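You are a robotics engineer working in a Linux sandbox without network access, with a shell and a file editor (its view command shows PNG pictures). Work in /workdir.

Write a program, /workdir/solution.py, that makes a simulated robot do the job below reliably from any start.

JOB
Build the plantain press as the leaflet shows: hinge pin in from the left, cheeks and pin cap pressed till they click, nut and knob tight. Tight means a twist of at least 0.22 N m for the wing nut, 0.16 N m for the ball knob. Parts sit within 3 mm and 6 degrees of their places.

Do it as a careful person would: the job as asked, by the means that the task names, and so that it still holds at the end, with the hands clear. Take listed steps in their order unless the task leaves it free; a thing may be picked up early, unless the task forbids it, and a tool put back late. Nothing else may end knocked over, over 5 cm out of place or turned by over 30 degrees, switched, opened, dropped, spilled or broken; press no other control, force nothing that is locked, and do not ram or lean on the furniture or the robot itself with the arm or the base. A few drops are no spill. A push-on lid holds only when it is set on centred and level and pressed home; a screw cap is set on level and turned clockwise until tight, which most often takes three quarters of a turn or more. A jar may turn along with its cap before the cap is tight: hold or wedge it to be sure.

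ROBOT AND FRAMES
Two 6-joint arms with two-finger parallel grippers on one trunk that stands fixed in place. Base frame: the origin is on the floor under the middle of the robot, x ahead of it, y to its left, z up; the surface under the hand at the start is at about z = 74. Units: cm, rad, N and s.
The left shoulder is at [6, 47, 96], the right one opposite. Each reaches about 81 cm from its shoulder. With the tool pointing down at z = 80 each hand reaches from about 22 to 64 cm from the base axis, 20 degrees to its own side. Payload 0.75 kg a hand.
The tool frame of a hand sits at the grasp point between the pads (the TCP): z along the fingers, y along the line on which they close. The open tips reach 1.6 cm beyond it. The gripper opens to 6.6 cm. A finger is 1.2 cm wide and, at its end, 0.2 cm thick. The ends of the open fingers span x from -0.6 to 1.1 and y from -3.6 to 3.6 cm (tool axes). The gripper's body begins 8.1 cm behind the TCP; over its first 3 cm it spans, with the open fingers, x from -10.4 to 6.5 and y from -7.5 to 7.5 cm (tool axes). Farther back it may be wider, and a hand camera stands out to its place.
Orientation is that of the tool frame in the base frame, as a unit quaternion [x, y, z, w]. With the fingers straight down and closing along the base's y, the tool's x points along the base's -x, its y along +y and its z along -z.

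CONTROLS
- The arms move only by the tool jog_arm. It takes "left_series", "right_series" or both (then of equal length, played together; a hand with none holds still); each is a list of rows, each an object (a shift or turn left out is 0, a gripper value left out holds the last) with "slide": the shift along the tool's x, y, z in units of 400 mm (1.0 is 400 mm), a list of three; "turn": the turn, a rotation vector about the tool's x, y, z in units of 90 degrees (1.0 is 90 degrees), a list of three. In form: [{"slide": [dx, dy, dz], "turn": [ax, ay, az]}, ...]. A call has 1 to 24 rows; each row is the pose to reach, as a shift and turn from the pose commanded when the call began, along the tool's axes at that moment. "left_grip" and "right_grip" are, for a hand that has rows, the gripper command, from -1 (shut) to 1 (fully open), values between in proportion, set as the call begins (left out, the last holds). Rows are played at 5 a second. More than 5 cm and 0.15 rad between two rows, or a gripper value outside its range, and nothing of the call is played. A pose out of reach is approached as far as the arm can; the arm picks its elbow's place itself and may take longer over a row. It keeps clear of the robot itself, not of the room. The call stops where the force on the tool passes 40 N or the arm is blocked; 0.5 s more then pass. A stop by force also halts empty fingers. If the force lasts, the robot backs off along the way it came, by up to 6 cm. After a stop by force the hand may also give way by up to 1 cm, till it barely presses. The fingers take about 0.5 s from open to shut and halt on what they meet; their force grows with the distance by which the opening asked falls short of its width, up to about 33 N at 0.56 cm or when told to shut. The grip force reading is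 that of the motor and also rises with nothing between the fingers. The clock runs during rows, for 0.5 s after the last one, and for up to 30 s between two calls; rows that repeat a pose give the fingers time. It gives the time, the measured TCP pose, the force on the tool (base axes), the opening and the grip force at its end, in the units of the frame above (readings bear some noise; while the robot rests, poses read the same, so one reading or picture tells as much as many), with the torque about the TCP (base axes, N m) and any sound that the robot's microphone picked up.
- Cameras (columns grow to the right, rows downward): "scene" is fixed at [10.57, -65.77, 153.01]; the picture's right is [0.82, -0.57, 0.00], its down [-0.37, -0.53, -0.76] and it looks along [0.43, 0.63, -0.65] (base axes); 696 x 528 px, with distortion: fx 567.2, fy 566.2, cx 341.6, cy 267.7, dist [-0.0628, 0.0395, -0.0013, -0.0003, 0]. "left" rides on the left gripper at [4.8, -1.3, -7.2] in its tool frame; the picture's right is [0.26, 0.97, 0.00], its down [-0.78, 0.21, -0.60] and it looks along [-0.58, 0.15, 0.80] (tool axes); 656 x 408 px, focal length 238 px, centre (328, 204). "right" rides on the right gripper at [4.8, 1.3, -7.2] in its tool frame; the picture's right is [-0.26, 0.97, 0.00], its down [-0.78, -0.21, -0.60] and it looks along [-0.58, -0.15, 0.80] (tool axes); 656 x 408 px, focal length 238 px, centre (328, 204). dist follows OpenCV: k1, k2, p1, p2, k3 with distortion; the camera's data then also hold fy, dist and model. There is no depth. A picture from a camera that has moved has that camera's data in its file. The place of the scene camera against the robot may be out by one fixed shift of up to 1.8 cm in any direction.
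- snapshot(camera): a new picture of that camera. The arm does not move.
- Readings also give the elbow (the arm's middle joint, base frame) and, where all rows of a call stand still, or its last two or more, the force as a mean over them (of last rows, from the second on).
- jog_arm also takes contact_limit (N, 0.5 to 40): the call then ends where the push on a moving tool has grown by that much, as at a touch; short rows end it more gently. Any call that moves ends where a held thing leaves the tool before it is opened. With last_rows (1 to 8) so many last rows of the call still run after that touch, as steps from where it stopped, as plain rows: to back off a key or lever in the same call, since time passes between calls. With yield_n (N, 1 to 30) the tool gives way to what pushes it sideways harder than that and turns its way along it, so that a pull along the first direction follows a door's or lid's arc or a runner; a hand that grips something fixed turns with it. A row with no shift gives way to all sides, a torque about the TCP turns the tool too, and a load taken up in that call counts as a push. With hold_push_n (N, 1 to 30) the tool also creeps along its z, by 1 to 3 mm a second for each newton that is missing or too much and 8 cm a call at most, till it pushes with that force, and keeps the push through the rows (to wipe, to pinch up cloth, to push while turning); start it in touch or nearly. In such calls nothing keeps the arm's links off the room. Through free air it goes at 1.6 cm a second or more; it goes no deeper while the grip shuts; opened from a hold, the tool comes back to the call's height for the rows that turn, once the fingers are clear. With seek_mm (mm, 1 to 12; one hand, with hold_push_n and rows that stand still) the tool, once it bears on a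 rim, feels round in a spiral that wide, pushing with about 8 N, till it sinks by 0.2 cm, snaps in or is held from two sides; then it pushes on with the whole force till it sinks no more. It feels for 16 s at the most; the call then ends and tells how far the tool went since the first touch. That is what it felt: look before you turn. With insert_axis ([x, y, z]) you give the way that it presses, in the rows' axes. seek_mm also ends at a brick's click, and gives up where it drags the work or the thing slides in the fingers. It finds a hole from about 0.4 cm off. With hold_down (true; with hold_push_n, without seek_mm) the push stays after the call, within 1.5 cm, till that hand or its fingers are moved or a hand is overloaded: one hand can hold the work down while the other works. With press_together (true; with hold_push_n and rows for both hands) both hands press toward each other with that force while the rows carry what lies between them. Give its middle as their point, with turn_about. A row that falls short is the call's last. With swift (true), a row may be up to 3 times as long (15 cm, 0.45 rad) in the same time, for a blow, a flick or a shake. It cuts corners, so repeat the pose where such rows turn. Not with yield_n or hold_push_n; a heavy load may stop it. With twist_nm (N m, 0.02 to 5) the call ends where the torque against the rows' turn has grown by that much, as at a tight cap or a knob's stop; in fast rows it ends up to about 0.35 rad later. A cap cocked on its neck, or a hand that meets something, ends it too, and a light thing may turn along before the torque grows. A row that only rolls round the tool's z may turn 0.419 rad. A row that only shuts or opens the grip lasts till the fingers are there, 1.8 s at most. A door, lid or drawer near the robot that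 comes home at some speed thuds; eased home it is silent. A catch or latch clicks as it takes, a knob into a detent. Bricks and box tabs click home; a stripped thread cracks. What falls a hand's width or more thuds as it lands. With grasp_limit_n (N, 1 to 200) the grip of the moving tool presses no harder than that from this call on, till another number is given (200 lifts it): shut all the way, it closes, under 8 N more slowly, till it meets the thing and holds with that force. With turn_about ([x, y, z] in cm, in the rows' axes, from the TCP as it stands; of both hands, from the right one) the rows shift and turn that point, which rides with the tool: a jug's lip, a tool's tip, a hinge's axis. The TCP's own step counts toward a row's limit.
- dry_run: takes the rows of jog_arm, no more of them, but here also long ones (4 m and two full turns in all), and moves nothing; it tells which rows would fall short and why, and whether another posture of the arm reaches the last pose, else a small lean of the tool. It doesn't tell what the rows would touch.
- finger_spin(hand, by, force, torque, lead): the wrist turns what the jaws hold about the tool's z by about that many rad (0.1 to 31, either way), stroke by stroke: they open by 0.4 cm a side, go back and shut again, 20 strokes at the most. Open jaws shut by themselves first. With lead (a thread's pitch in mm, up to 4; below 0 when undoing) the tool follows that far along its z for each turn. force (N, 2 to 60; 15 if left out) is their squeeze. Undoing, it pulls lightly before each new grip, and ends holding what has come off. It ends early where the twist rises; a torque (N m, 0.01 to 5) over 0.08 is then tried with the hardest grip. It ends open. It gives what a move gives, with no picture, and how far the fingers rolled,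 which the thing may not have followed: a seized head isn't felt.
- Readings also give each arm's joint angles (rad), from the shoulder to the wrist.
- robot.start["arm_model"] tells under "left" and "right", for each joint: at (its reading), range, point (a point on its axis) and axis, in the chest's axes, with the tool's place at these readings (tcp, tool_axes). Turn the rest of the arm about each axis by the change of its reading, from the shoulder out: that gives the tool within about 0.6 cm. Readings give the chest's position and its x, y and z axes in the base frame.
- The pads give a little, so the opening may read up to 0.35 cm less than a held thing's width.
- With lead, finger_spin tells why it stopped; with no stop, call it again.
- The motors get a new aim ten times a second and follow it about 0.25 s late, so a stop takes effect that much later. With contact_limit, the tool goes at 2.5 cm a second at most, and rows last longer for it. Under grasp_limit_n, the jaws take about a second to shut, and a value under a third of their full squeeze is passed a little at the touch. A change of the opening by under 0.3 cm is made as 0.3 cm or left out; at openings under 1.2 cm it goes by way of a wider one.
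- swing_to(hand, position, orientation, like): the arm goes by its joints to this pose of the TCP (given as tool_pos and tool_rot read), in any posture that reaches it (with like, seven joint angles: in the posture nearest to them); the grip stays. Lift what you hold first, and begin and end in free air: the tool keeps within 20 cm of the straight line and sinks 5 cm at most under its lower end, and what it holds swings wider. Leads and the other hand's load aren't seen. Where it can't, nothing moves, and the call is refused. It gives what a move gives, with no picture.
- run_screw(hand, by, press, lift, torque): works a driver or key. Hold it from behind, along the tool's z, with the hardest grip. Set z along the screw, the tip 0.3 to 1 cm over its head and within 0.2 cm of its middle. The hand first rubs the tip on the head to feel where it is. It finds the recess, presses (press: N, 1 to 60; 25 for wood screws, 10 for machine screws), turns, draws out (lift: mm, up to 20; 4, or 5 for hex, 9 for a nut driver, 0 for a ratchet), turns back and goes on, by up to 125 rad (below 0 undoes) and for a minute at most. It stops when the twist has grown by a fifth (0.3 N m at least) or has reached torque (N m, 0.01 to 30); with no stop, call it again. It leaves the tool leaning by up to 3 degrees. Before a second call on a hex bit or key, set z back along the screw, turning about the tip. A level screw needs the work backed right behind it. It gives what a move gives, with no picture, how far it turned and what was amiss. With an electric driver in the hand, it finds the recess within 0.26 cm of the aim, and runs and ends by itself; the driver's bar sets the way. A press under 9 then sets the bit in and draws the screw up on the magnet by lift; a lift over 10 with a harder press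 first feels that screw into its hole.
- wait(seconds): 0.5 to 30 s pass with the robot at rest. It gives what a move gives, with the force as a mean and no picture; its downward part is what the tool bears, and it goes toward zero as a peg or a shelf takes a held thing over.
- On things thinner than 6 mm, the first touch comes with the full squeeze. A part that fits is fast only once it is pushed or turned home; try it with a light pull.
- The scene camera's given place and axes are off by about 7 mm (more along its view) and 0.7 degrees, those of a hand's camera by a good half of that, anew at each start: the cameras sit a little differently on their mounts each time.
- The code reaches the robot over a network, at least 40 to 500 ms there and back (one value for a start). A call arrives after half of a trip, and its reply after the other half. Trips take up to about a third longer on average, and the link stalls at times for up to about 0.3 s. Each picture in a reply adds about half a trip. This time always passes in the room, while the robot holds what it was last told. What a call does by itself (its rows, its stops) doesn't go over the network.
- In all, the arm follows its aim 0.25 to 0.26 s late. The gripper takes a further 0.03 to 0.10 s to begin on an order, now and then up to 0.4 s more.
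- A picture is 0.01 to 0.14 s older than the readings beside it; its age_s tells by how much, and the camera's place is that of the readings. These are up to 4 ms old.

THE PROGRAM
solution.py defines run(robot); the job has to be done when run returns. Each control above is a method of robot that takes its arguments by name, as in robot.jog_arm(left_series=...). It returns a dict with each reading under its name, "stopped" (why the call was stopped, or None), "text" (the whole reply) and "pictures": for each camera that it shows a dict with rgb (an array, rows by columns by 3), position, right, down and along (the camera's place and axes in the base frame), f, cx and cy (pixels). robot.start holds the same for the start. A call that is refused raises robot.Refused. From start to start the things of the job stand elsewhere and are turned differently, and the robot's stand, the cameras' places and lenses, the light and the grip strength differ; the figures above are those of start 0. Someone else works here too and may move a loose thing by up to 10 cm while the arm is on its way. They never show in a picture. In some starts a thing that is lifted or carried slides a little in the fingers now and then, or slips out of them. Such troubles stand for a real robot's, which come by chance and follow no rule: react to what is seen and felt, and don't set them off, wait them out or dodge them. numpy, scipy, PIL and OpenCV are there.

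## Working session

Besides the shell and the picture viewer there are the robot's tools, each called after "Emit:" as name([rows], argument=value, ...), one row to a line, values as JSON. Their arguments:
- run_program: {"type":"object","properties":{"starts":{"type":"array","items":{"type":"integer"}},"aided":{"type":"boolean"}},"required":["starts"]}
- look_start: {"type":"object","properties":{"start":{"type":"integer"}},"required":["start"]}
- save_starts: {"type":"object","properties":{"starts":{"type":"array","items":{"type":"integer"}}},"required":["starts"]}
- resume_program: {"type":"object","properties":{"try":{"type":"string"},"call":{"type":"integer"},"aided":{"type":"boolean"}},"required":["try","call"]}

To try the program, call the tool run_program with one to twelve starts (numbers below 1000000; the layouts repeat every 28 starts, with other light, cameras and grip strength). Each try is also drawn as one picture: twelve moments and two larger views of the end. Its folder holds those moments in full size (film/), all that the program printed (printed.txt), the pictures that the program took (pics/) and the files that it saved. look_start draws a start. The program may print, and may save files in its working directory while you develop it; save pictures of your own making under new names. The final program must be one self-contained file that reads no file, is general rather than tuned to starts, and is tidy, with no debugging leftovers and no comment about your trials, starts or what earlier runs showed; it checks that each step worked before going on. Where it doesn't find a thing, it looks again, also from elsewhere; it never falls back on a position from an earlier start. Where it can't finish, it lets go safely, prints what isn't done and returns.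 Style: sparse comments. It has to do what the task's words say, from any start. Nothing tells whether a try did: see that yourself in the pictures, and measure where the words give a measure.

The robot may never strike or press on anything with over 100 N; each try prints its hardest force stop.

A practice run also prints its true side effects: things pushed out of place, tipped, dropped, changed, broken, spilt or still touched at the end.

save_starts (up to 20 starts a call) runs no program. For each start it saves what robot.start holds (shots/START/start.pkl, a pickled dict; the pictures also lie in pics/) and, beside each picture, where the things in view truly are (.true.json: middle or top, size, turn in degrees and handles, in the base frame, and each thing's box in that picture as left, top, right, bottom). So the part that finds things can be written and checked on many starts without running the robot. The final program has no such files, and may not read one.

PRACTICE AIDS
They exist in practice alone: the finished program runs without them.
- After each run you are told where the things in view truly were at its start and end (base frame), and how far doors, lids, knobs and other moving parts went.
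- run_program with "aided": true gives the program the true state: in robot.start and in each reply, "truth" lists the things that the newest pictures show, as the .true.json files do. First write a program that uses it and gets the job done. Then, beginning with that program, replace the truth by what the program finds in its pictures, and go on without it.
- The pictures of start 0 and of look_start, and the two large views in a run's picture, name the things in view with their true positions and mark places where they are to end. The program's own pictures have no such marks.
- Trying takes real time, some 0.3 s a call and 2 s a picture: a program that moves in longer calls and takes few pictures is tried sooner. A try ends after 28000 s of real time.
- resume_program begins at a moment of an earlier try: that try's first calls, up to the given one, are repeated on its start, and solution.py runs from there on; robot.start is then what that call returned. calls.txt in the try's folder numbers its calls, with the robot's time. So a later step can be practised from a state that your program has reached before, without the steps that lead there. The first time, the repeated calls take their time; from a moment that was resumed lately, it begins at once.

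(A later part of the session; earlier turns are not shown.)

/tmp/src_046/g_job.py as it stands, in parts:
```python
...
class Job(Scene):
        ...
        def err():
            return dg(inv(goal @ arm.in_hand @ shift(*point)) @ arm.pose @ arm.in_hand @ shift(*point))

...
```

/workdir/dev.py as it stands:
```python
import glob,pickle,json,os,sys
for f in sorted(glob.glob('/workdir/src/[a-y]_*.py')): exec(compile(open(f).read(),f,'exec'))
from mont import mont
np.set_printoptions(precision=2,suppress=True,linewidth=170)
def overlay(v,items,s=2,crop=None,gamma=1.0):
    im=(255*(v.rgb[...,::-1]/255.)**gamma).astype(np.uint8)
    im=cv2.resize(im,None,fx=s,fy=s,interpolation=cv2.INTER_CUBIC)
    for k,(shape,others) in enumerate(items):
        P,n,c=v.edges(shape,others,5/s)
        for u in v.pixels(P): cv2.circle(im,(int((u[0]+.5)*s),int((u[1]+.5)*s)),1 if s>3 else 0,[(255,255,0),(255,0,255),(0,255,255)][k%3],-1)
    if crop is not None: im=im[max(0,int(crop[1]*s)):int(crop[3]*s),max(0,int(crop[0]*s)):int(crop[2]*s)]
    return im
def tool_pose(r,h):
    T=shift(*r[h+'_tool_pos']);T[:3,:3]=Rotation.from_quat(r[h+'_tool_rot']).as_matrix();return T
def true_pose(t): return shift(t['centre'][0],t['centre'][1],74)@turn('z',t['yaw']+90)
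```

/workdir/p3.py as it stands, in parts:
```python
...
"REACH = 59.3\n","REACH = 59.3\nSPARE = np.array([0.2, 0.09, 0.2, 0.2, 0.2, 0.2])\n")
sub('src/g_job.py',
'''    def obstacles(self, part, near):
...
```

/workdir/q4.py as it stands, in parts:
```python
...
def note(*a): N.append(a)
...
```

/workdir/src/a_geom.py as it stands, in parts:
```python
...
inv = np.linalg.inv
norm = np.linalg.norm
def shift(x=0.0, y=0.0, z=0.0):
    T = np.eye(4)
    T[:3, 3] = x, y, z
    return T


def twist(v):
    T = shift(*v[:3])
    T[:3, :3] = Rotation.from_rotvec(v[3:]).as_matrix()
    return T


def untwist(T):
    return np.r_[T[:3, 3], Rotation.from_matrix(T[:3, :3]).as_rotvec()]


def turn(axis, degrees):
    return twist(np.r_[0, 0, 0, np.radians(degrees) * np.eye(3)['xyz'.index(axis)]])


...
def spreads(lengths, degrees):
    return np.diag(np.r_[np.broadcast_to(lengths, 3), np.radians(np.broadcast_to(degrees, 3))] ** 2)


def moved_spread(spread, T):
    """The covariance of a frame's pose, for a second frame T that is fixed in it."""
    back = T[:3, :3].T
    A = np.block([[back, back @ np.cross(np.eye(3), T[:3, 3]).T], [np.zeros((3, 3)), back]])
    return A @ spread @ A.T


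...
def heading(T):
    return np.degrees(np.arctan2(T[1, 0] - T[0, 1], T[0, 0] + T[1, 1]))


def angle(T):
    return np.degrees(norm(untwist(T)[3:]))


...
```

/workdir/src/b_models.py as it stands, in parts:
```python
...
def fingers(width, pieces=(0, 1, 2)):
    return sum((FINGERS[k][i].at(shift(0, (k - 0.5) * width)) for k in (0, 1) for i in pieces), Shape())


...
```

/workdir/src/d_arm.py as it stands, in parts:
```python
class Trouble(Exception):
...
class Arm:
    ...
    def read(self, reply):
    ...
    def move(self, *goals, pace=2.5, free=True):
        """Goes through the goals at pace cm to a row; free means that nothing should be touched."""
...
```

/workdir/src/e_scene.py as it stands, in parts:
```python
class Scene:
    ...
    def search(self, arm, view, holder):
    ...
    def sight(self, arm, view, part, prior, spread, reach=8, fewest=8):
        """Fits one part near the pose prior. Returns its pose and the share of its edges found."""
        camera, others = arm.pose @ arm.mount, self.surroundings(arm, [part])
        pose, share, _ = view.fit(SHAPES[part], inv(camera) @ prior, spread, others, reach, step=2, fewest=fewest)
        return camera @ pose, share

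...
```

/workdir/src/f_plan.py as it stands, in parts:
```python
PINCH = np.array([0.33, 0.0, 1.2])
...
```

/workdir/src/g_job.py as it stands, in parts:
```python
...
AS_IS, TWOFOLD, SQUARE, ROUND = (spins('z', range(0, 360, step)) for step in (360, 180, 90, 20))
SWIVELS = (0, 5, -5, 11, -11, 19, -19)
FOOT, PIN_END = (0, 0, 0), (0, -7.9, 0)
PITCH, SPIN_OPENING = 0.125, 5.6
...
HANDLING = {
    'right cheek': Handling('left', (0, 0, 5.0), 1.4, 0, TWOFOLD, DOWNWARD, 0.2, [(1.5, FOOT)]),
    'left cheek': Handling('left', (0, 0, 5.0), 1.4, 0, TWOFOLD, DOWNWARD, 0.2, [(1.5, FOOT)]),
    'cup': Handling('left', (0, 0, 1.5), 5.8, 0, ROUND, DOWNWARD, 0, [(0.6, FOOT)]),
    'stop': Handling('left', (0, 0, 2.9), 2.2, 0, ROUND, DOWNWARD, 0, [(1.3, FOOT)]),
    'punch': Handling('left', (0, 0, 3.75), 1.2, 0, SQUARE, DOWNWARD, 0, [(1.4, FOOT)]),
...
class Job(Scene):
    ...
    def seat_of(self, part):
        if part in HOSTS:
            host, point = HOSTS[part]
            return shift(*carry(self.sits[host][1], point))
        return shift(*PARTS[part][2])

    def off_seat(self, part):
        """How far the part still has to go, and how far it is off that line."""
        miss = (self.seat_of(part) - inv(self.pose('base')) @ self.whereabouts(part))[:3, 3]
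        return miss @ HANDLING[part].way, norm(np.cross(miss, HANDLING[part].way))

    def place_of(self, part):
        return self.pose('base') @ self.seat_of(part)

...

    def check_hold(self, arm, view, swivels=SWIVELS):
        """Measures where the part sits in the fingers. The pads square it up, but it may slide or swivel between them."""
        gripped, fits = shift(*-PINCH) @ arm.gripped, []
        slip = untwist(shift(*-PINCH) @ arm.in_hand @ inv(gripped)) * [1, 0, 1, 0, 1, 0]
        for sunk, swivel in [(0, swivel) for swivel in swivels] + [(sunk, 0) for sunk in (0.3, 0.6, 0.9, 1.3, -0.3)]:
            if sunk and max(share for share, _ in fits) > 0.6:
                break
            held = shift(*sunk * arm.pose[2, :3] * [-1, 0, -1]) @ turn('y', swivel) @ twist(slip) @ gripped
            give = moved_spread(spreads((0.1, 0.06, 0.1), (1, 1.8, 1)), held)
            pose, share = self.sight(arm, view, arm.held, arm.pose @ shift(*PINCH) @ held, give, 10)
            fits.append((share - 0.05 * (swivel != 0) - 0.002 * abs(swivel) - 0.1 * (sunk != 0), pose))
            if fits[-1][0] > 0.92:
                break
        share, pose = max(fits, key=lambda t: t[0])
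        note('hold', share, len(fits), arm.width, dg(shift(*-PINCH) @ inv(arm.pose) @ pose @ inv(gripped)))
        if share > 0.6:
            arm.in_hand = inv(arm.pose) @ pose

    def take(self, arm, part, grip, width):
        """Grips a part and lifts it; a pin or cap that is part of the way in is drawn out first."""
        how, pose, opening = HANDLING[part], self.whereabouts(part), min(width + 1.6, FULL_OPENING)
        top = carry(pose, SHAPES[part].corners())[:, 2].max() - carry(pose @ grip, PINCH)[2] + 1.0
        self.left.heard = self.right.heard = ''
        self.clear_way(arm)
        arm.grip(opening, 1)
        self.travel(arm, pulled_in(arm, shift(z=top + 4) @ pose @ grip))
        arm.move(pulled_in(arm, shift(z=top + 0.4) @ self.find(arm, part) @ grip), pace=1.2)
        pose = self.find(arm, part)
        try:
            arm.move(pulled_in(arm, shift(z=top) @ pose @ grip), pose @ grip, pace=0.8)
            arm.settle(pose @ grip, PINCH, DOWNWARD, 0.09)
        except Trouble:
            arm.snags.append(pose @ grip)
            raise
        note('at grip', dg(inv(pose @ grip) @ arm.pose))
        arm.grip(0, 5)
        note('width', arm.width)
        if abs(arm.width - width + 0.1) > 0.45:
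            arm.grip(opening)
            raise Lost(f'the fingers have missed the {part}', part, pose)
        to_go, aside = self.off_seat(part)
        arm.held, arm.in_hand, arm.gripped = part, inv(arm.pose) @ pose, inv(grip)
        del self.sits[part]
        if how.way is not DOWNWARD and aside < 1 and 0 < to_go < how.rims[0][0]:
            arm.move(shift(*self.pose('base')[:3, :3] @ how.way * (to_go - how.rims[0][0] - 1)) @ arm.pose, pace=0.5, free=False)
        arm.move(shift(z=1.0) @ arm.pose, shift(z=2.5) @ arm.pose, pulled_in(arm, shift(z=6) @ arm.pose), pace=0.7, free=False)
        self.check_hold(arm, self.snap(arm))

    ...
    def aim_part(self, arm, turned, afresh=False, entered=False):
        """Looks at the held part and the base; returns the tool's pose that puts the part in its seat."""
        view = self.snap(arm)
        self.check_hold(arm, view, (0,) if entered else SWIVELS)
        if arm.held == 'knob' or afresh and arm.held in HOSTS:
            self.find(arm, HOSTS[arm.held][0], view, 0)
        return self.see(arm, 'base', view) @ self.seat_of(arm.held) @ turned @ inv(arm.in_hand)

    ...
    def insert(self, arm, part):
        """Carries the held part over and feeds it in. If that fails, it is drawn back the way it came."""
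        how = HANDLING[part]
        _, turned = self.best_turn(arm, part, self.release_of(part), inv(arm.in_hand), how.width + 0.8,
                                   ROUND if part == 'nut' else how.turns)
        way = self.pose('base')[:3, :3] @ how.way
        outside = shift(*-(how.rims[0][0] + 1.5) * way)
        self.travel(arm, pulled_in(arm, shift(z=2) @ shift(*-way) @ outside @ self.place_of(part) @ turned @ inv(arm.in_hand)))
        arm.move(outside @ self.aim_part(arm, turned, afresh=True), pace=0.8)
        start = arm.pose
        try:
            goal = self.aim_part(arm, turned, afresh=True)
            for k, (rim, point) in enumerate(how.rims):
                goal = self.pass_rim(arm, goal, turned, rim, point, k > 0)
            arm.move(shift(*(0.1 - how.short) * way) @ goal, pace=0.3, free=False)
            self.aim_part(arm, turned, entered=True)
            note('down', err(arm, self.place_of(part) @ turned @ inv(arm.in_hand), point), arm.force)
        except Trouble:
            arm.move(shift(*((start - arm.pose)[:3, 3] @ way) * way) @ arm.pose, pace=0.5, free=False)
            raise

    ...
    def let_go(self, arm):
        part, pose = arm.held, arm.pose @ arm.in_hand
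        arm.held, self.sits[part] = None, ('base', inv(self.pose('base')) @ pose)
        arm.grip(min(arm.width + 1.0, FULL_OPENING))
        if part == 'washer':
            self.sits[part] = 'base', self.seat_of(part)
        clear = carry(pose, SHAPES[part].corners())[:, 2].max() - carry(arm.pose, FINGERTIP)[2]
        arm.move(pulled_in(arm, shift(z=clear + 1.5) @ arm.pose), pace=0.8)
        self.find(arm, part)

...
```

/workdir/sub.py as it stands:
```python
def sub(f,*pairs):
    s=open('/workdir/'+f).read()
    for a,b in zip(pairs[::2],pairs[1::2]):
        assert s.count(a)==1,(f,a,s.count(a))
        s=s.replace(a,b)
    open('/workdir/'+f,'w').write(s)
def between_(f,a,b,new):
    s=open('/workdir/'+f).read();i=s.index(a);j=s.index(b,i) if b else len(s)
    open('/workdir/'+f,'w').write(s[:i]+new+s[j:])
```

```bash
cd /workdir && ls runs | tail -30; python3 - <<'P'
import glob,re,collections
import numpy as np
D=collections.defaultdict(list)
for f in sorted(glob.glob('runs/06[02]*/notes.txt')+glob.glob('runs/05[89]*/notes.txt')):
    part=None
    for l in open(f):
        m=re.search(r'checkpoint got (.*)',l)
        if m: part=m.group(1).strip()
        m=re.search(r'\] down \[([^\]]*)\]',l)
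        if m:
            v=np.array(m.group(1).split(),float)
            D[part].append((round(float(v[2] if part not in('pin','cap') else v[1]),2),f.split('/')[1]))
for p,v in D.items():
    print(p,sorted(x[0] for x in v))
P
```

```text
060_start36
060_start37
060_start38
060_start39
060_start40
060_start41
060_start42
060_start43
061_start0
061_start1
061_start2
061_start3
061_start4
061_start5
061_start6
061_start7
061_start8
061_start9
062_start44
062_start45
062_start46
062_start47
062_start48
062_start49
062_start50
062_start51
062_start52
062_start53
062_start54
062_start55
left cheek [0.1, 0.11, 0.11, 0.12, 0.14, 0.14, 0.14, 0.15, 0.17, 0.17, 0.18, 0.19, 0.19, 0.21, 0.21, 0.22, 0.23, 0.23, 0.26, 0.27, 0.37]
cup [-0.09, -0.08, -0.06, -0.05, -0.05, -0.04, -0.04, -0.04, -0.03, -0.02, -0.02, -0.02, -0.02, -0.01, -0.01, -0.0, -0.0, 0.01, 0.02, 0.03, 0.03, 0.03, 0.06, 0.12]
right cheek [0.06, 0.11, 0.12, 0.13, 0.14, 0.15, 0.17, 0.19, 0.2, 0.2, 0.21, 0.22, 0.22, 0.23, 0.24, 0.25, 0.27, 0.27, 0.31, 0.31, 0.34, 0.36, 0.73, 1.1]
stop [-0.01, -0.01, 0.0, 0.0, 0.02, 0.03, 0.04, 0.04, 0.05, 0.05, 0.07, 0.07, 0.08, 0.08, 0.08, 0.11, 0.11, 0.11, 0.12, 0.12, 0.13, 0.19, 0.37, 0.41, 0.49, 0.66, 0.77]
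punch [0.01, 0.02, 0.04, 0.06, 0.06, 0.06, 0.07, 0.07, 0.09, 0.09, 0.1, 0.11, 0.11, 0.12, 0.12, 0.12, 0.12, 0.13, 0.13, 0.15]
lever [-0.11, -0.1, -0.08, -0.08, -0.08, -0.07, -0.07, -0.07, -0.07, -0.06, -0.06, -0.05, -0.05, -0.04, -0.04, -0.03, -0.03, -0.01, 0.01, 0.03]
pin [-0.24, -0.24, -0.19, -0.13, -0.12, -0.09, -0.08, -0.04, 0.16, 0.22, 0.23, 0.27, 0.28, 0.3, 0.31, 0.34, 0.34, 0.36, 0.4, 0.43]
cap [-0.58, -0.57, -0.54, -0.53, -0.51, -0.49, -0.46, -0.44, -0.44, -0.43, -0.41, -0.4, -0.4, -0.38, -0.38, -0.37, -0.35, -0.33, -0.15]
washer [0.38, 0.38, 0.41, 0.43, 0.43, 0.44, 0.47, 0.47, 0.47, 0.48, 0.48, 0.52, 0.53, 0.56, 0.6, 0.61, 0.64, 0.72, 0.78]
nut [0.69, 0.71, 0.72, 0.75, 0.75, 0.75, 0.76, 0.76, 0.77, 0.78, 0.78, 0.79, 0.8, 0.8, 0.81, 0.82, 0.83, 0.86, 1.12]
knob [0.79, 0.79, 0.81, 0.83, 0.83, 0.83, 0.85, 0.87, 0.89, 0.9, 0.9, 0.92, 0.92, 0.96, 0.97, 1.01, 1.01, 1.02, 1.07]
```

```bash
cd /workdir && cat t10.py | head -60; cat show.py; cat m6.py
```

```text
exec(open('/workdir/dev.py').read())
import time
def note(*a): print('     ',*[round(float(x),1) if isinstance(x,(float,np.floating)) else x for x in a])
def dg(T):
    v = untwist(T); return np.r_[v[:3], np.degrees(v[3:])].round(1)
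def load_ck(run,ck):
    _,d,arms=pickle.load(open(glob.glob(f'/workdir/runs/{run}*/ck_{ck}.pkl')[0],'rb'))
    S=Job.__new__(Job);S.__dict__.update(d);S.left,S.right=Arm.__new__(Arm),Arm.__new__(Arm)
    for a,d in zip((S.left,S.right),arms): a.__dict__.update(d)
    S.left.fix,S.right.fix=S.state[:9],S.state[9:18];S.left.snags=[];S.right.snags=[];S.__dict__.setdefault('lost',{});return S
if __name__=='__main__':
  S=load_ck('056_start33','drawing_the_base_near');rng=np.random.default_rng(0)
  print(S.state[18:].reshape(3,3),S.free_spot(S.left),S.free_spot(S.right),S.free_spot(S.right,S.left))
  for a in (S.left,S.right):
    for i in range(3):
        q=np.array([.5,.3,1.4,0,1.2,0])+rng.uniform(-1,1,6)*[.5,.4,.5,2.5,.8,2.8];print((a.posture(a.forward(q)[0])-q).round(3))
  for part in PARTS:
    if part=='lever': continue
    a=getattr(S,HANDLING[part].side);old=S.sits[part]
    for rests in RESTS[part]:
        xy=np.array([rng.uniform(45,60),rng.uniform(10,25) if a is S.left else rng.uniform(-10,10)])
        P=shift(*xy,S.floor(xy[None])[0])@rests[rng.integers(len(rests))]
        S.sits[part]='base',inv(S.pose('base'))@P;t=time.time()
        print(part,dg(P),'fallen',fallen(P))
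        if not fallen(P) and S.plan_grip(a,part,S.pose('base')@shift(*PARTS[part][2]))[1]<25: continue
        try:
            b,g,w,tilt=S.plan_turning(part,False);c,rest=S.plan_rest(b,part,S.free_spot(a,b),g,w,tilt);T=rest@g
            print('      -> cost %.1f residual %.0f lean %.0f'%(c,np.degrees(np.arccos(min(rest[2,2],1))),np.degrees(np.arccos(-T[2,2]))*np.sign(-T[2,0])),'q',b.posture(P@g),b.posture(T),'%.1fs'%(time.time()-t))
        except Trouble as e: print(e)
    S.sits[part]=old
exec(open('/workdir/dev.py').read())
def load(run):
    return pickle.load(open(glob.glob(f'/workdir/runs/{run}*/fits.pkl')[-1],'rb'))
def view(f):
    v=View(dict(rgb=cv2.imdecode(f['rgb'],1),f=237.6,cx=328.,cy=204.,right=[1,0,0],down=[0,1,0],along=[0,0,1],position=[0,0,0]),f['grey']);return v
if __name__=='__main__':
    F=load(sys.argv[1]);s=float(sys.argv[2]);crop=eval(sys.argv[3]);ims=[]
    for k in sys.argv[4:]:
        f=F[int(k)];v=view(f);last={}
        for t in f['fits']: last[len(t[0]),t[0][0][3]]=t
        im=overlay(v,[(Shape(t[0]).at(t[5]),Shape(t[3])) for t in last.values()],s,crop,.8)
        cv2.putText(im,f"{k} "+' '.join('%.2f'%t[6] for t in f['fits']),(3,14),0,.5,(0,0,255),1);ims.append(im)
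    mont(ims,'/workdir/v/a.png',max(1,min(len(ims),int(1400//ims[0].shape[1]))))
NAME={'right cheek':'hinge cheek','left cheek':'hinge cheek','cup':'cup mould','stop':'stop','punch':'punch','pin':'hinge pin','cap':'pin cap','washer':'washer','nut':'wing nut','knob':'ball knob','lever':'press lever'}
TRUTH=[None]
_snap2=Scene.snap
def snap2(self,arm):
    class R:
        def snapshot(s,**k):
            out=robot.snapshot(**k);TRUTH[0]=out.get('truth');return out
    robot,self.robot=self.robot,R()
    try: return _snap2(self,arm)
    finally: self.robot=robot
Scene.snap=snap2
_locate=Job.locate
def locate2(self,part):
    try: _locate(self,part)
    finally:
        ts=[t for t in TRUTH[0] or [] if NAME[part] in t.get('name','') and 'board' not in t['name']]
        P=None if part in self.lost else self.whereabouts(part)
        note('LOCATED',part,None if P is None else (middle(part,P).round(1),'z',P[:3,2].round(2),'yaw %.0f'%heading(P)),'TRUTH',[[t.get(k) for k in ('centre','yaw','tilt')] for t in ts])
Job.locate=locate2
def drop(S,part,rng):
    arm=getattr(S,HANDLING[part].side);place=S.pose('base')@shift(*PARTS[part][2])
    S.take(arm,part,*S.prepare(arm,part,place))
    s=rng.uniform(0.1,0.75);T=arm.pose;T=shift(*(s*(place-T)[:2,3]))@T@turn('y',rng.uniform(-20,20))@turn('x',rng.uniform(-15,15))
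    S.travel(arm,raised(arm,T));S.lost[part]=arm.pose@arm.in_hand;arm.held=None
    arm.grip(FULL_OPENING,8);note('DROPPED',part,S.lost[part][:3,3])
def regain(S,part):
    arm=getattr(S,HANDLING[part].side);place=S.pose('base')@shift(*PARTS[part][2])
    for p in list(S.lost): S.locate(p)
    if not arm.held: S.take(arm,part,*S.prepare(arm,part,place))
    s=1 if arm is S.left else -1
    S.travel(arm,hand(42+2*len(part),s*52 if s>0 else -42,79));arm.held=None;arm.grip(FULL_OPENING);S.park(arm)
def main(robot):
    rng=np.random.default_rng(int(abs(robot.start['left_tool_pos'][0])*1000)+SEED)
    S=Job(robot)
    for name,step,part in S.steps()[:2]: assert S.persist(step,part)
    checkpoint(S,'ready')
    groups=GROUPS[rng.integers(len(GROUPS))]
    for part in groups:
        try: drop(S,part,rng)
        except Trouble as e:
            note('SETUP',e)
            if not isinstance(e,Lost): continue
            S.sits.pop(part,None);S.lost[part]=e.pose
        checkpoint(S,'dropped '+part);S.regroup(False)
        ok=S.persist(S.fit if part in ('right cheek','left cheek','cup','stop','punch') and part not in SKIP else lambda p:regain(S,p),part)
        note('RESULT',part,ok)
        if not ok: S.persist(S.empty_hands);S.lost.clear()
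SEED=0;SKIP=['punch']
GROUPS=[['nut','right cheek','stop','washer'],['washer','cap','left cheek','cup'],['cap','nut','left cheek','stop'],['right cheek','nut','punch','pin']]
```

```bash
cd /workdir && python3 - <<'P'
import glob,re
import numpy as np
for f in sorted(glob.glob('runs/06[02]*/notes.txt')+glob.glob('runs/05[89]*/notes.txt')):
    part=None;L=open(f).read().split('\n')
    for i,l in enumerate(L):
        m=re.search(r'checkpoint got (.*)',l)
        if m: part=m.group(1).strip()
        m=re.search(r'\] down \[([^\]]*)\]',l)
        if m:
            v=np.array(m.group(1).split(),float)
            if part in('right cheek','stop') and v[2]>0.35:
                print('=====',f,part);print('\n'.join(x[:170] for x in L[i-9:i+4] if ' look ' not in x))
P
```

```text
===== runs/058_start11/notes.txt right cheek
[271 633s v65] hold 0.76 7 1.4 [ 0.47  0.02 -0.02 -1.55 -9.76 -0.27]
[274 637s v65] over 1.5 [ 0.09 -0.06  1.78  0.13 -0.21 -0.24]
[276 639s v66] hold 0.81 7 1.4 [ 0.51  0.02 -0.07 -1.56 -9.8  -0.23]
[276 639s v66] probe [-0.06  0.07  0.99  0.64  0.28 -0.27] [ 4.  -4.8  4.3]
[278 641s v67] hold 0.73 1 1.4 [ 0.45 -0.03 -0.22 -1.09 -9.55 -1.08]
[278 641s v67] down [ 0.2  -0.33  0.73 -0.78  0.07  0.73] [ 0.8 -1.5  2.3]
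[281 645s v68] find right cheek 0.48 [ 0.34 -0.32 -0.96  0.67  1.1  -1.61]
[281 645s v68] TROUBLE the right cheek is not in its place
===== runs/058_start11/notes.txt stop
[538 1140s v116] hold 0.77 7 2.05 [ 0.04 -0.04  0.2  -0.38 -2.86 -0.  ]
[544 1148s v116] over 1.3 [ 0.08  0.13  1.43  0.25 -0.11  0.05]
[546 1150s v117] hold 0.77 7 2.05 [ 0.02 -0.04  0.23 -0.26 -2.71  0.03]
[546 1150s v117] probe [ 0.05 -0.15  0.87 -0.76 -0.13 -0.04] [-1.5  1.2  0.1]
[548 1152s v118] hold 0.77 1 2.05 [ 0.   -0.03  0.24 -0.29 -2.4   0.01]
[548 1152s v118] down [ 0.11  0.26  0.77  0.37 -0.03  0.12] [-2.1  3.  11.2]
[551 1156s v119] find stop 0.84 [   0.07   -0.24    0.74    0.27   -0.66 -139.92]
[551 1156s v119] TROUBLE the stop is not in its place
===== runs/058_start11/notes.txt stop
[574 1191s v126] hold 0.76 7 2.05 [-0.02  0.    0.21 -0.18 -1.81 -0.  ]
[574 1191s v126] over 1.3 [ 0.05  0.1   1.58 -0.75  0.48 -0.06]
[576 1193s v127] hold 0.76 7 2.05 [-0.02  0.01  0.22 -0.33 -1.69 -0.01]
[576 1193s v127] probe [ 0.02 -0.15  0.98 -1.55  0.7   0.01] [-1.4  1.9  0.3]
[578 1196s v128] hold 0.71 1 2.05 [-0.03 -0.    0.22 -0.06 -1.73 -0.01]
[578 1196s v128] down [ 0.15  0.32  0.49  0.61 -0.44 -0.06] [ 1.7 -2.   9.4]
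[581 1199s v129] find stop 0.82 [   0.1    -0.34    0.48   -0.05   -0.9  -140.06]
[581 1199s v129] TROUBLE the stop is not in its place
===== runs/058_start11/notes.txt stop
[605 1236s v136] hold 0.74 7 2.05 [ 0.02  0.01  0.17  0.04 -0.1   0.01]
[606 1237s v136] over 1.3 [-0.01  0.09  1.51 -0.71  0.21  0.37]
[608 1239s v137] hold 0.76 7 2.05 [ 0.01  0.02  0.17 -0.06 -0.06  0.  ]
[608 1239s v137] probe [-0.07 -0.25  0.78 -1.54  0.58  0.36] [ 0.5 -0.5  0. ]
[610 1241s v138] hold 0.78 1 2.05 [0.01 0.01 0.17 0.19 0.05 0.01]
[610 1241s v138] down [ 0.13  0.19  0.37  0.15 -0.41 -0.15] [ 1.4 -0.6  8.5]
[613 1245s v139] find stop 0.83 [   0.04   -0.25    0.37   -0.27   -0.33 -140.15]
[613 1245s v139] checkpoint in stop
===== runs/058_start9/notes.txt stop
[792 1823s v202] hold 0.68 7 2.05 [ 0.11 -0.03  0.34 -0.35 -1.14  0.  ]
[793 1825s v202] over 1.3 [-0.08 -0.09  1.52  0.34 -0.86 -0.2 ]
[795 1827s v203] hold 0.73 7 2.05 [ 0.1  -0.03  0.37 -0.22 -0.67  0.02]
[795 1827s v203] probe [ 0.03 -0.08  0.99  0.73 -1.38 -0.39] [-1.1  0.8  0.5]
[797 1830s v204] hold 0.75 1 2.05 [ 0.08 -0.03  0.4  -0.4  -0.31  0.05]
[797 1830s v204] down [-0.33 -0.24  0.66 -0.54  0.19  0.05] [ 1.  -1.6  9.7]
[800 1834s v205] find stop 0.82 [ 0.15 -0.31  0.63 -0.76 -0.24 79.91]
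[800 1834s v205] TROUBLE the stop is not in its place
===== runs/058_start9/notes.txt stop
[822 1874s v212] hold 0.71 7 2.03 [-0.05  0.01  0.25  0.14  0.63  0.01]
[828 1884s v212] over 1.3 [-0.06 -0.02  1.5  -0.07 -0.24  0.32]
[830 1886s v213] hold 0.75 7 2.05 [-0.05  0.01  0.25  0.15  0.71  0.01]
[830 1886s v213] probe [ 0.14  0.14  0.97  0.39 -0.84  0.38] [-0.4  1.1  0.5]
[832 1888s v214] hold 0.76 1 2.05 [-0.04  0.    0.25 -0.11  0.72 -0.  ]
[832 1888s v214] down [-0.12 -0.03  0.41 -0.35  0.25 -0.02] [-2.   1.4  7.9]
[835 1893s v215] find stop 0.85 [ 0.02 -0.11  0.4  -0.46 -0.08 79.89]
[835 1893s v215] checkpoint in stop
===== runs/062_start47/notes.txt right cheek
[62 114s v22] hold 0.78 7 1.36 [ 0.07 -0.    0.1  -0.17  1.58 -0.2 ]
[68 124s v22] over 1.5 [ 0.11 -0.14  1.79 -0.04 -0.27  0.2 ]
[70 126s v23] hold 0.71 7 1.36 [ 0.14 -0.    0.06 -0.2   1.26 -0.1 ]
[70 126s v23] probe [-0.07  0.02  1.32  0.58 -0.47 -0.11] [-5.8  7.8 -0.1]
[72 129s v24] hold 0.76 1 1.35 [ 0.3  -0.   -0.02 -0.87  5.68 -0.01]
[72 129s v24] down [ 0.07 -0.06  1.1  -0.09  3.88  0.51] [-2.3  2.5  4.9]
[75 134s v25] find right cheek 0.0 [0.12 0.08 1.1  0.04 4.05 1.09]
[75 134s v25] TROUBLE the right cheek is not where it was
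===== runs/062_start48/notes.txt right cheek
[58 98s v21] hold 0.89 7 1.39 [ 0.05 -0.01  0.01 -0.13 -2.73 -0.31]
[64 108s v21] over 1.5 [ 0.13 -0.13  1.49 -0.37  0.24  0.04]
[66 109s v22] hold 0.91 7 1.39 [ 0.02 -0.    0.07 -0.33 -7.67 -0.11]
[66 109s v22] probe [ 0.51  0.03  0.91  0.21 -4.58 -0.12] [-1.4  1.2 -1.4]
[68 112s v23] hold 0.97 1 1.39 [-0.05  0.01  0.04  0.09 -2.46  0.02]
[68 112s v23] down [-0.06  0.02  0.36 -0.43  4.65 -0.12] [-4.1  5.8 -1.3]
[71 116s v24] find right cheek 0.98 [-0.51 -0.04  0.34 -0.03  3.78  0.23]
[71 116s v24] TROUBLE the right cheek is not in its place
```

```bash
cd /workdir && python3 - <<'P'
import glob,re,collections
import numpy as np
D=collections.defaultdict(list)
for f in sorted(glob.glob('runs/06[02]*/notes.txt')):
    part=None
    for l in open(f):
        m=re.search(r'checkpoint got (.*)',l)
        if m: part=m.group(1).strip()
        m=re.search(r'\] down \[([^\]]*)\]',l)
        if m:
            v=np.array(m.group(1).split(),float)
            a=np.delete(v[:3],2 if part not in('pin','cap') else 1)
            D[part].append((round(float(np.linalg.norm(v[3:])),1),round(float(np.linalg.norm(a)),2)))
for p,v in D.items():
    print(p,sorted(x[0] for x in v)[-8:],sorted(x[1] for x in v)[-8:])
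P
grep -n "" runs/062_start48/notes.txt | awk -F: '$1>1' | grep -n "got pin" ; awk '/checkpoint got pin/{p=1} p' runs/062_start48/notes.txt | grep -v ' look ' | head -60 | cut -c1-170
```

```text
right cheek [0.6, 0.6, 0.6, 0.8, 1.2, 3.5, 3.9, 4.7] [0.09, 0.1, 0.1, 0.11, 0.11, 0.12, 0.14, 0.14]
left cheek [0.4, 0.5, 0.5, 0.5, 0.7, 0.8, 0.9, 1.6] [0.08, 0.08, 0.08, 0.09, 0.1, 0.14, 0.24, 0.36]
cup [0.4, 0.4, 0.4, 0.4, 0.6, 0.6, 0.7, 0.7] [0.09, 0.09, 0.09, 0.09, 0.1, 0.1, 0.11, 0.13]
stop [0.4, 0.4, 0.4, 0.4, 0.4, 0.5, 0.5, 0.7] [0.04, 0.04, 0.04, 0.05, 0.05, 0.06, 0.06, 0.1]
punch [0.5, 0.5, 0.6, 0.6, 0.7, 0.8, 0.9, 0.9] [0.18, 0.18, 0.21, 0.22, 0.22, 0.24, 0.26, 0.27]
lever [0.4, 0.5, 0.5, 0.5, 0.6, 0.6, 0.6, 0.7] [0.08, 0.09, 0.1, 0.11, 0.11, 0.11, 0.13, 0.15]
pin [1.5, 1.8, 1.8, 2.0, 2.1, 2.2, 2.5, 2.5] [0.45, 0.51, 0.51, 0.56, 0.57, 0.58, 0.62, 0.64]
cap [0.4, 0.4, 0.4, 0.4, 0.6, 0.6, 0.8, 1.7] [0.11, 0.12, 0.12, 0.13, 0.14, 0.15, 0.16, 0.16]
washer [0.5, 0.5, 0.7, 0.7, 0.8, 0.8, 0.9, 1.8] [0.08, 0.09, 0.09, 0.09, 0.09, 0.11, 0.13, 0.17]
nut [0.8, 0.8, 0.9, 1.0, 1.1, 1.6, 2.1, 2.6] [0.1, 0.1, 0.11, 0.11, 0.12, 0.15, 0.17, 0.18]
knob [1.0, 1.1, 1.2, 1.3, 1.3, 1.5, 1.5, 1.6] [0.04, 0.04, 0.05, 0.06, 0.06, 0.09, 0.11, 0.12]
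265:266:[325 530s v96] checkpoint got pin
315:316:[389 634s v113] checkpoint got pin
[325 530s v96] checkpoint got pin
[327 536s v97] hold 0.97 1 1.67 [-0.    0.02  0.04 -0.01 -0.24 -0.05]
[329 538s v98] hold 0.98 1 1.67 [-0.    0.01  0.04 -0.03 -0.23 -0.08]
[331 540s v99] hold 0.88 7 1.67 [-0.01  0.02  0.04 -0.01 -0.23 -0.03]
[335 546s v99] over 7.9 [0.07 8.1  0.1  0.08 0.01 0.2 ]
[337 548s v100] hold 0.97 1 1.67 [-0.02  0.02  0.05 -0.02 -0.06 -0.06]
[337 548s v100] probe [-0.06  7.42 -0.    0.2   0.11  0.1 ] [-3.3  1.8 -1. ]
[339 550s v101] hold 0.99 1 1.67 [-0.01  0.02  0.05 -0.04  0.3  -0.15]
[341 554s v101] over 6.4 [ 0.01  6.71 -0.03  0.27  0.01  0.12]
[343 556s v102] hold 0.98 1 1.67 [-0.01  0.02  0.05 -0.04  0.6  -0.16]
[343 556s v102] probe [ 0.09  6.1  -0.05  0.67  0.38 -0.17] [0.6 0.4 0.1]
[345 559s v103] hold 0.98 1 1.67 [-0.02  0.03  0.06 -0.04  0.66 -0.09]
[345 559s v103] over 2.7 [ 0.03  3.06 -0.02  0.48  0.22  0.21]
[347 562s v104] hold 0.92 1 1.67 [-0.02  0.03  0.07  0.01  0.83  0.01]
[347 562s v104] probe [ 0.06  2.3  -0.12  0.42  0.   -0.12] [-3.8  2.3 -0.2]
[349 565s v105] hold 0.85 4 1.67 [-0.23  0.08  0.67 -0.28 -1.23  0.1 ]
[349 565s v105] down [ 0.13 -0.24 -0.43 -2.04 -0.51 -0.42] [-0.6  1.  -1. ]
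[352 569s v106] find pin 0.96 [-0.03 -0.09 -0.47 -2.23 19.48 -0.51]
[352 569s v106] TROUBLE the pin is not in its place
[352 569s v106] checkpoint trouble pin 0
[360 584s v107] base [37.18  5.98  5.22]
[360 584s v107] grip pin 6.93 20 2.73
[364 592s v108] find pin 0.94 [ 0.02 -0.07 -0.48 -2.11 19.49 -0.24]
[366 594s v109] find pin 0.83 [ 0.07 -0.08 -0.48 -2.29 19.48 -1.37]
[367 596s v109]  ROBOT jog_arm ['stopped in row 7 (left hand): the force on the tool passed its limit at 43 N (the readings are from after the stop)']
[368 597s v109] TROUBLE the left hand has met something
[368 597s v109] checkpoint trouble pin 1
[378 614s v110] base [37.14  5.97  5.45]
[378 614s v110] grip pin 7.33 20 2.73
[382 623s v111] find pin 0.98 [-0.06 -0.04 -0.43 -2.13 19.49 -0.87]
[384 625s v112] find pin 0.81 [-0.03 -0.08 -0.42 -2.21 19.47 -1.5 ]
[386 629s v112] at grip [ 0.1   0.04  0.03  0.06  0.11 -0.07]
[387 631s v112] width 1.65
[389 634s v113] hold 0.73 7 1.72 [-0.18  0.04 -0.08  0.04 10.61  0.04]
[389 634s v113] checkpoint got pin
[390 637s v113]  ROBOT jog_arm ['stopped in row 6 (left hand): the arm was blocked']
[391 638s v113] TROUBLE the left hand has met something
[391 638s v113] checkpoint trouble pin 2
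[395 642s v113]  ROBOT jog_arm ['stopped in row 5 (left hand): the held thing left the tool']
[396 643s v113] TROUBLE the pin has left the fingers
[396 643s v113] checkpoint trouble pin 3
[406 661s v114] spot pin 0 0.25 [43.79 23.56 74.89]
[406 661s v114] spot pin 0 0.25 [43.43 11.76 79.46]
[406 661s v114] spot pin 0 0.18 [51.8  -1.55 74.89]
[410 667s v115] spot pin 1 0.27 [25.97  5.73 77.29]
[410 667s v115] spot pin 1 0.27 [49.37  0.01 77.06]
[410 667s v115] spot pin 1 0.26 [24.88 10.1  77.29]
[414 674s v116] spot pin 2 0.3 [48.16 11.55 74.89]
[423 696s v118] study -0.03 [ 0.2 -1.  -0. ] -0.11 [-0.2  1.  -0. ] -0.17 [-0.1  0.  -1. ] -0.15 [0.  0.1 1. ] -0.11 [-0.2  0.7 -0.6] -0.22 [ 0.7 -0.7  0.2]
[423 696s v118] locate pin 2 0 [0. 0. 0. 0. 0. 0.]
[423 696s v118] spot pin 2 0.27 [47.75 11.34 77.06]
[433 722s v120] study -0.19 [-0. -1.  0.] -0.14 [-0.2  1.  -0. ] -0.12 [ 0. -0. -1.] -0.22 [-0.1 -0.1  1. ] -0.24 [-0.3  0.2 -0.9] -0.16 [ 0.1 -0.3  1. ]
[433 722s v120] locate pin 2 0 [0. 0. 0. 0. 0. 0.]
[433 722s v120] spot pin 2 0.22 [65.26  8.28 78.56]
[437 730s v121] spot pin 3 0.29 [50.2  -1.42 76.53]
[448 759s v123] study -0.32 [ 1.   0.2 -0.1] -0.19 [-0. -0. -1.] -0.30 [-0.1  0.2  1. ] -0.33 [-1.  -0.3  0.1] -0.19 [-0.4 -0.2 -0.9] -0.14 [0.8 0.1 0.6]
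[448 759s v123] locate pin 3 0 [0. 0. 0. 0. 0. 0.]
[448 759s v123] spot pin 3 0.23 [47.07 -2.81 74.89]
[448 759s v123] spot pin 3 0.18 [54.84 -8.5  79.6 ]
[453 773s v124] spot pin 4 0.26 [35.54 10.74 79.46]
```

```bash
cd /workdir && cp -r src src_bak062 && cat dev.py && python3 - <<'P'
from sub import *
between_('src/g_job.py','    def check_hold(self','        share, pose = max(fits','''    def check_hold(self, arm, view, entered=False):
        """Measures where the part sits in the fingers. The pads square it up, but it may slide or swivel between them."""
        gripped, fits = shift(*-PINCH) @ arm.gripped, []
        slip = untwist(shift(*-PINCH) @ arm.in_hand @ inv(gripped)) * [1, 0, 1, 0, 1, 0]
        for sunk, swivel in SLIPS[:1 if entered else None]:
            if fits and max(share for share, _ in fits) > (0.6 if sunk else 0.88):
                break
            held = shift(*sunk * arm.pose[2, :3] * [-1, 0, -1]) @ turn('y', swivel) @ twist(slip) @ gripped
            give = moved_spread(spreads((0.1, 0.06, 0.1), (1, 1.8, 1)), held)
            pose, share = self.sight(arm, view, arm.held, arm.pose @ shift(*PINCH) @ held, give, 10)
            fits.append((share - 0.1 * bool(fits) - 0.002 * abs(swivel), pose))
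''')
sub('src/g_job.py',"SWIVELS = (0, 5, -5, 11, -11, 19, -19)\n","# How far a held part may have sunk, and by how much it may have swivelled.\nSLIPS = [(0, swivel) for swivel in (0, 5, -5, 11, -11, 19, -19)] + [(sunk, 0) for sunk in (0.3, 0.6, 0.9, 1.3, -0.3)]\n",
 "self.check_hold(arm, view, (0,) if entered else SWIVELS)","self.check_hold(arm, view, entered)",
 "aside < 1 and 0 < to_go <","aside < 1 and -1 < to_go <",
 """        if part == 'washer':
            self.sits[part] = 'base', self.seat_of(part)
""","""        to_go, aside = self.off_seat(part)
        if aside < 1:
            lined_up = shift(*np.multiply(HANDLING[part].way, -to_go * (part != 'washer'))) @ self.seat_of(part)
            self.sits[part] = 'base', lined_up @ turn('z', heading(self.sits[part][1]))
""",
 """            arm.move(shift(*(0.1 - how.short) * way) @ goal, pace=0.3, free=False)
            self.aim_part(arm, turned, entered=True)
            note('down', err(arm, self.place_of(part) @ turned @ inv(arm.in_hand), point), arm.force)
""","""            for _ in range(3):
                arm.move(shift(*(0.1 - how.short) * way) @ goal, pace=0.3, free=False)
                goal = self.aim_part(arm, turned, entered=True)
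                note('down', err(arm, goal, FOOT), arm.force)
                down = ((goal - arm.pose) @ arm.in_hand)[:3, 3] @ way < how.short + 0.35
                if down and angle(inv(goal) @ arm.pose) < 3:
                    break
            if not down:
                raise Trouble(f'the {part} does not go all the way in')
""")
P
grep -n "lever" src/g_job.py | head -5
```

```text
import glob,pickle,json,os,sys
for f in sorted(glob.glob('/workdir/src/[a-y]_*.py')): exec(compile(open(f).read(),f,'exec'))
from mont import mont
np.set_printoptions(precision=2,suppress=True,linewidth=170)
def overlay(v,items,s=2,crop=None,gamma=1.0):
    im=(255*(v.rgb[...,::-1]/255.)**gamma).astype(np.uint8)
    im=cv2.resize(im,None,fx=s,fy=s,interpolation=cv2.INTER_CUBIC)
    for k,(shape,others) in enumerate(items):
        P,n,c=v.edges(shape,others,5/s)
        for u in v.pixels(P): cv2.circle(im,(int((u[0]+.5)*s),int((u[1]+.5)*s)),1 if s>3 else 0,[(255,255,0),(255,0,255),(0,255,255)][k%3],-1)
    if crop is not None: im=im[max(0,int(crop[1]*s)):int(crop[3]*s),max(0,int(crop[0]*s)):int(crop[2]*s)]
    return im
def tool_pose(r,h):
    T=shift(*r[h+'_tool_pos']);T[:3,:3]=Rotation.from_quat(r[h+'_tool_rot']).as_matrix();return T
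def true_pose(t): return shift(t['centre'][0],t['centre'][1],74)@turn('z',t['yaw']+90)
14:ON_LEVER = ('lever', 'punch', 'washer', 'nut', 'knob')
24:    'lever': Handling('left', (-0.3, 0, 0.8), 3.6, 0, AS_IS, DOWNWARD, 0, [(4.3, FOOT), (3.0, (7.5, 0, 0)), (1.8, FOOT)]),
89:        self.hunt(self.right, 'lever board')
237:        riders = [p for p in self.load(holder) if p == part or part == 'lever' and p in ON_LEVER and part in self.home]
395:    def lay_lever(self, arm):
```

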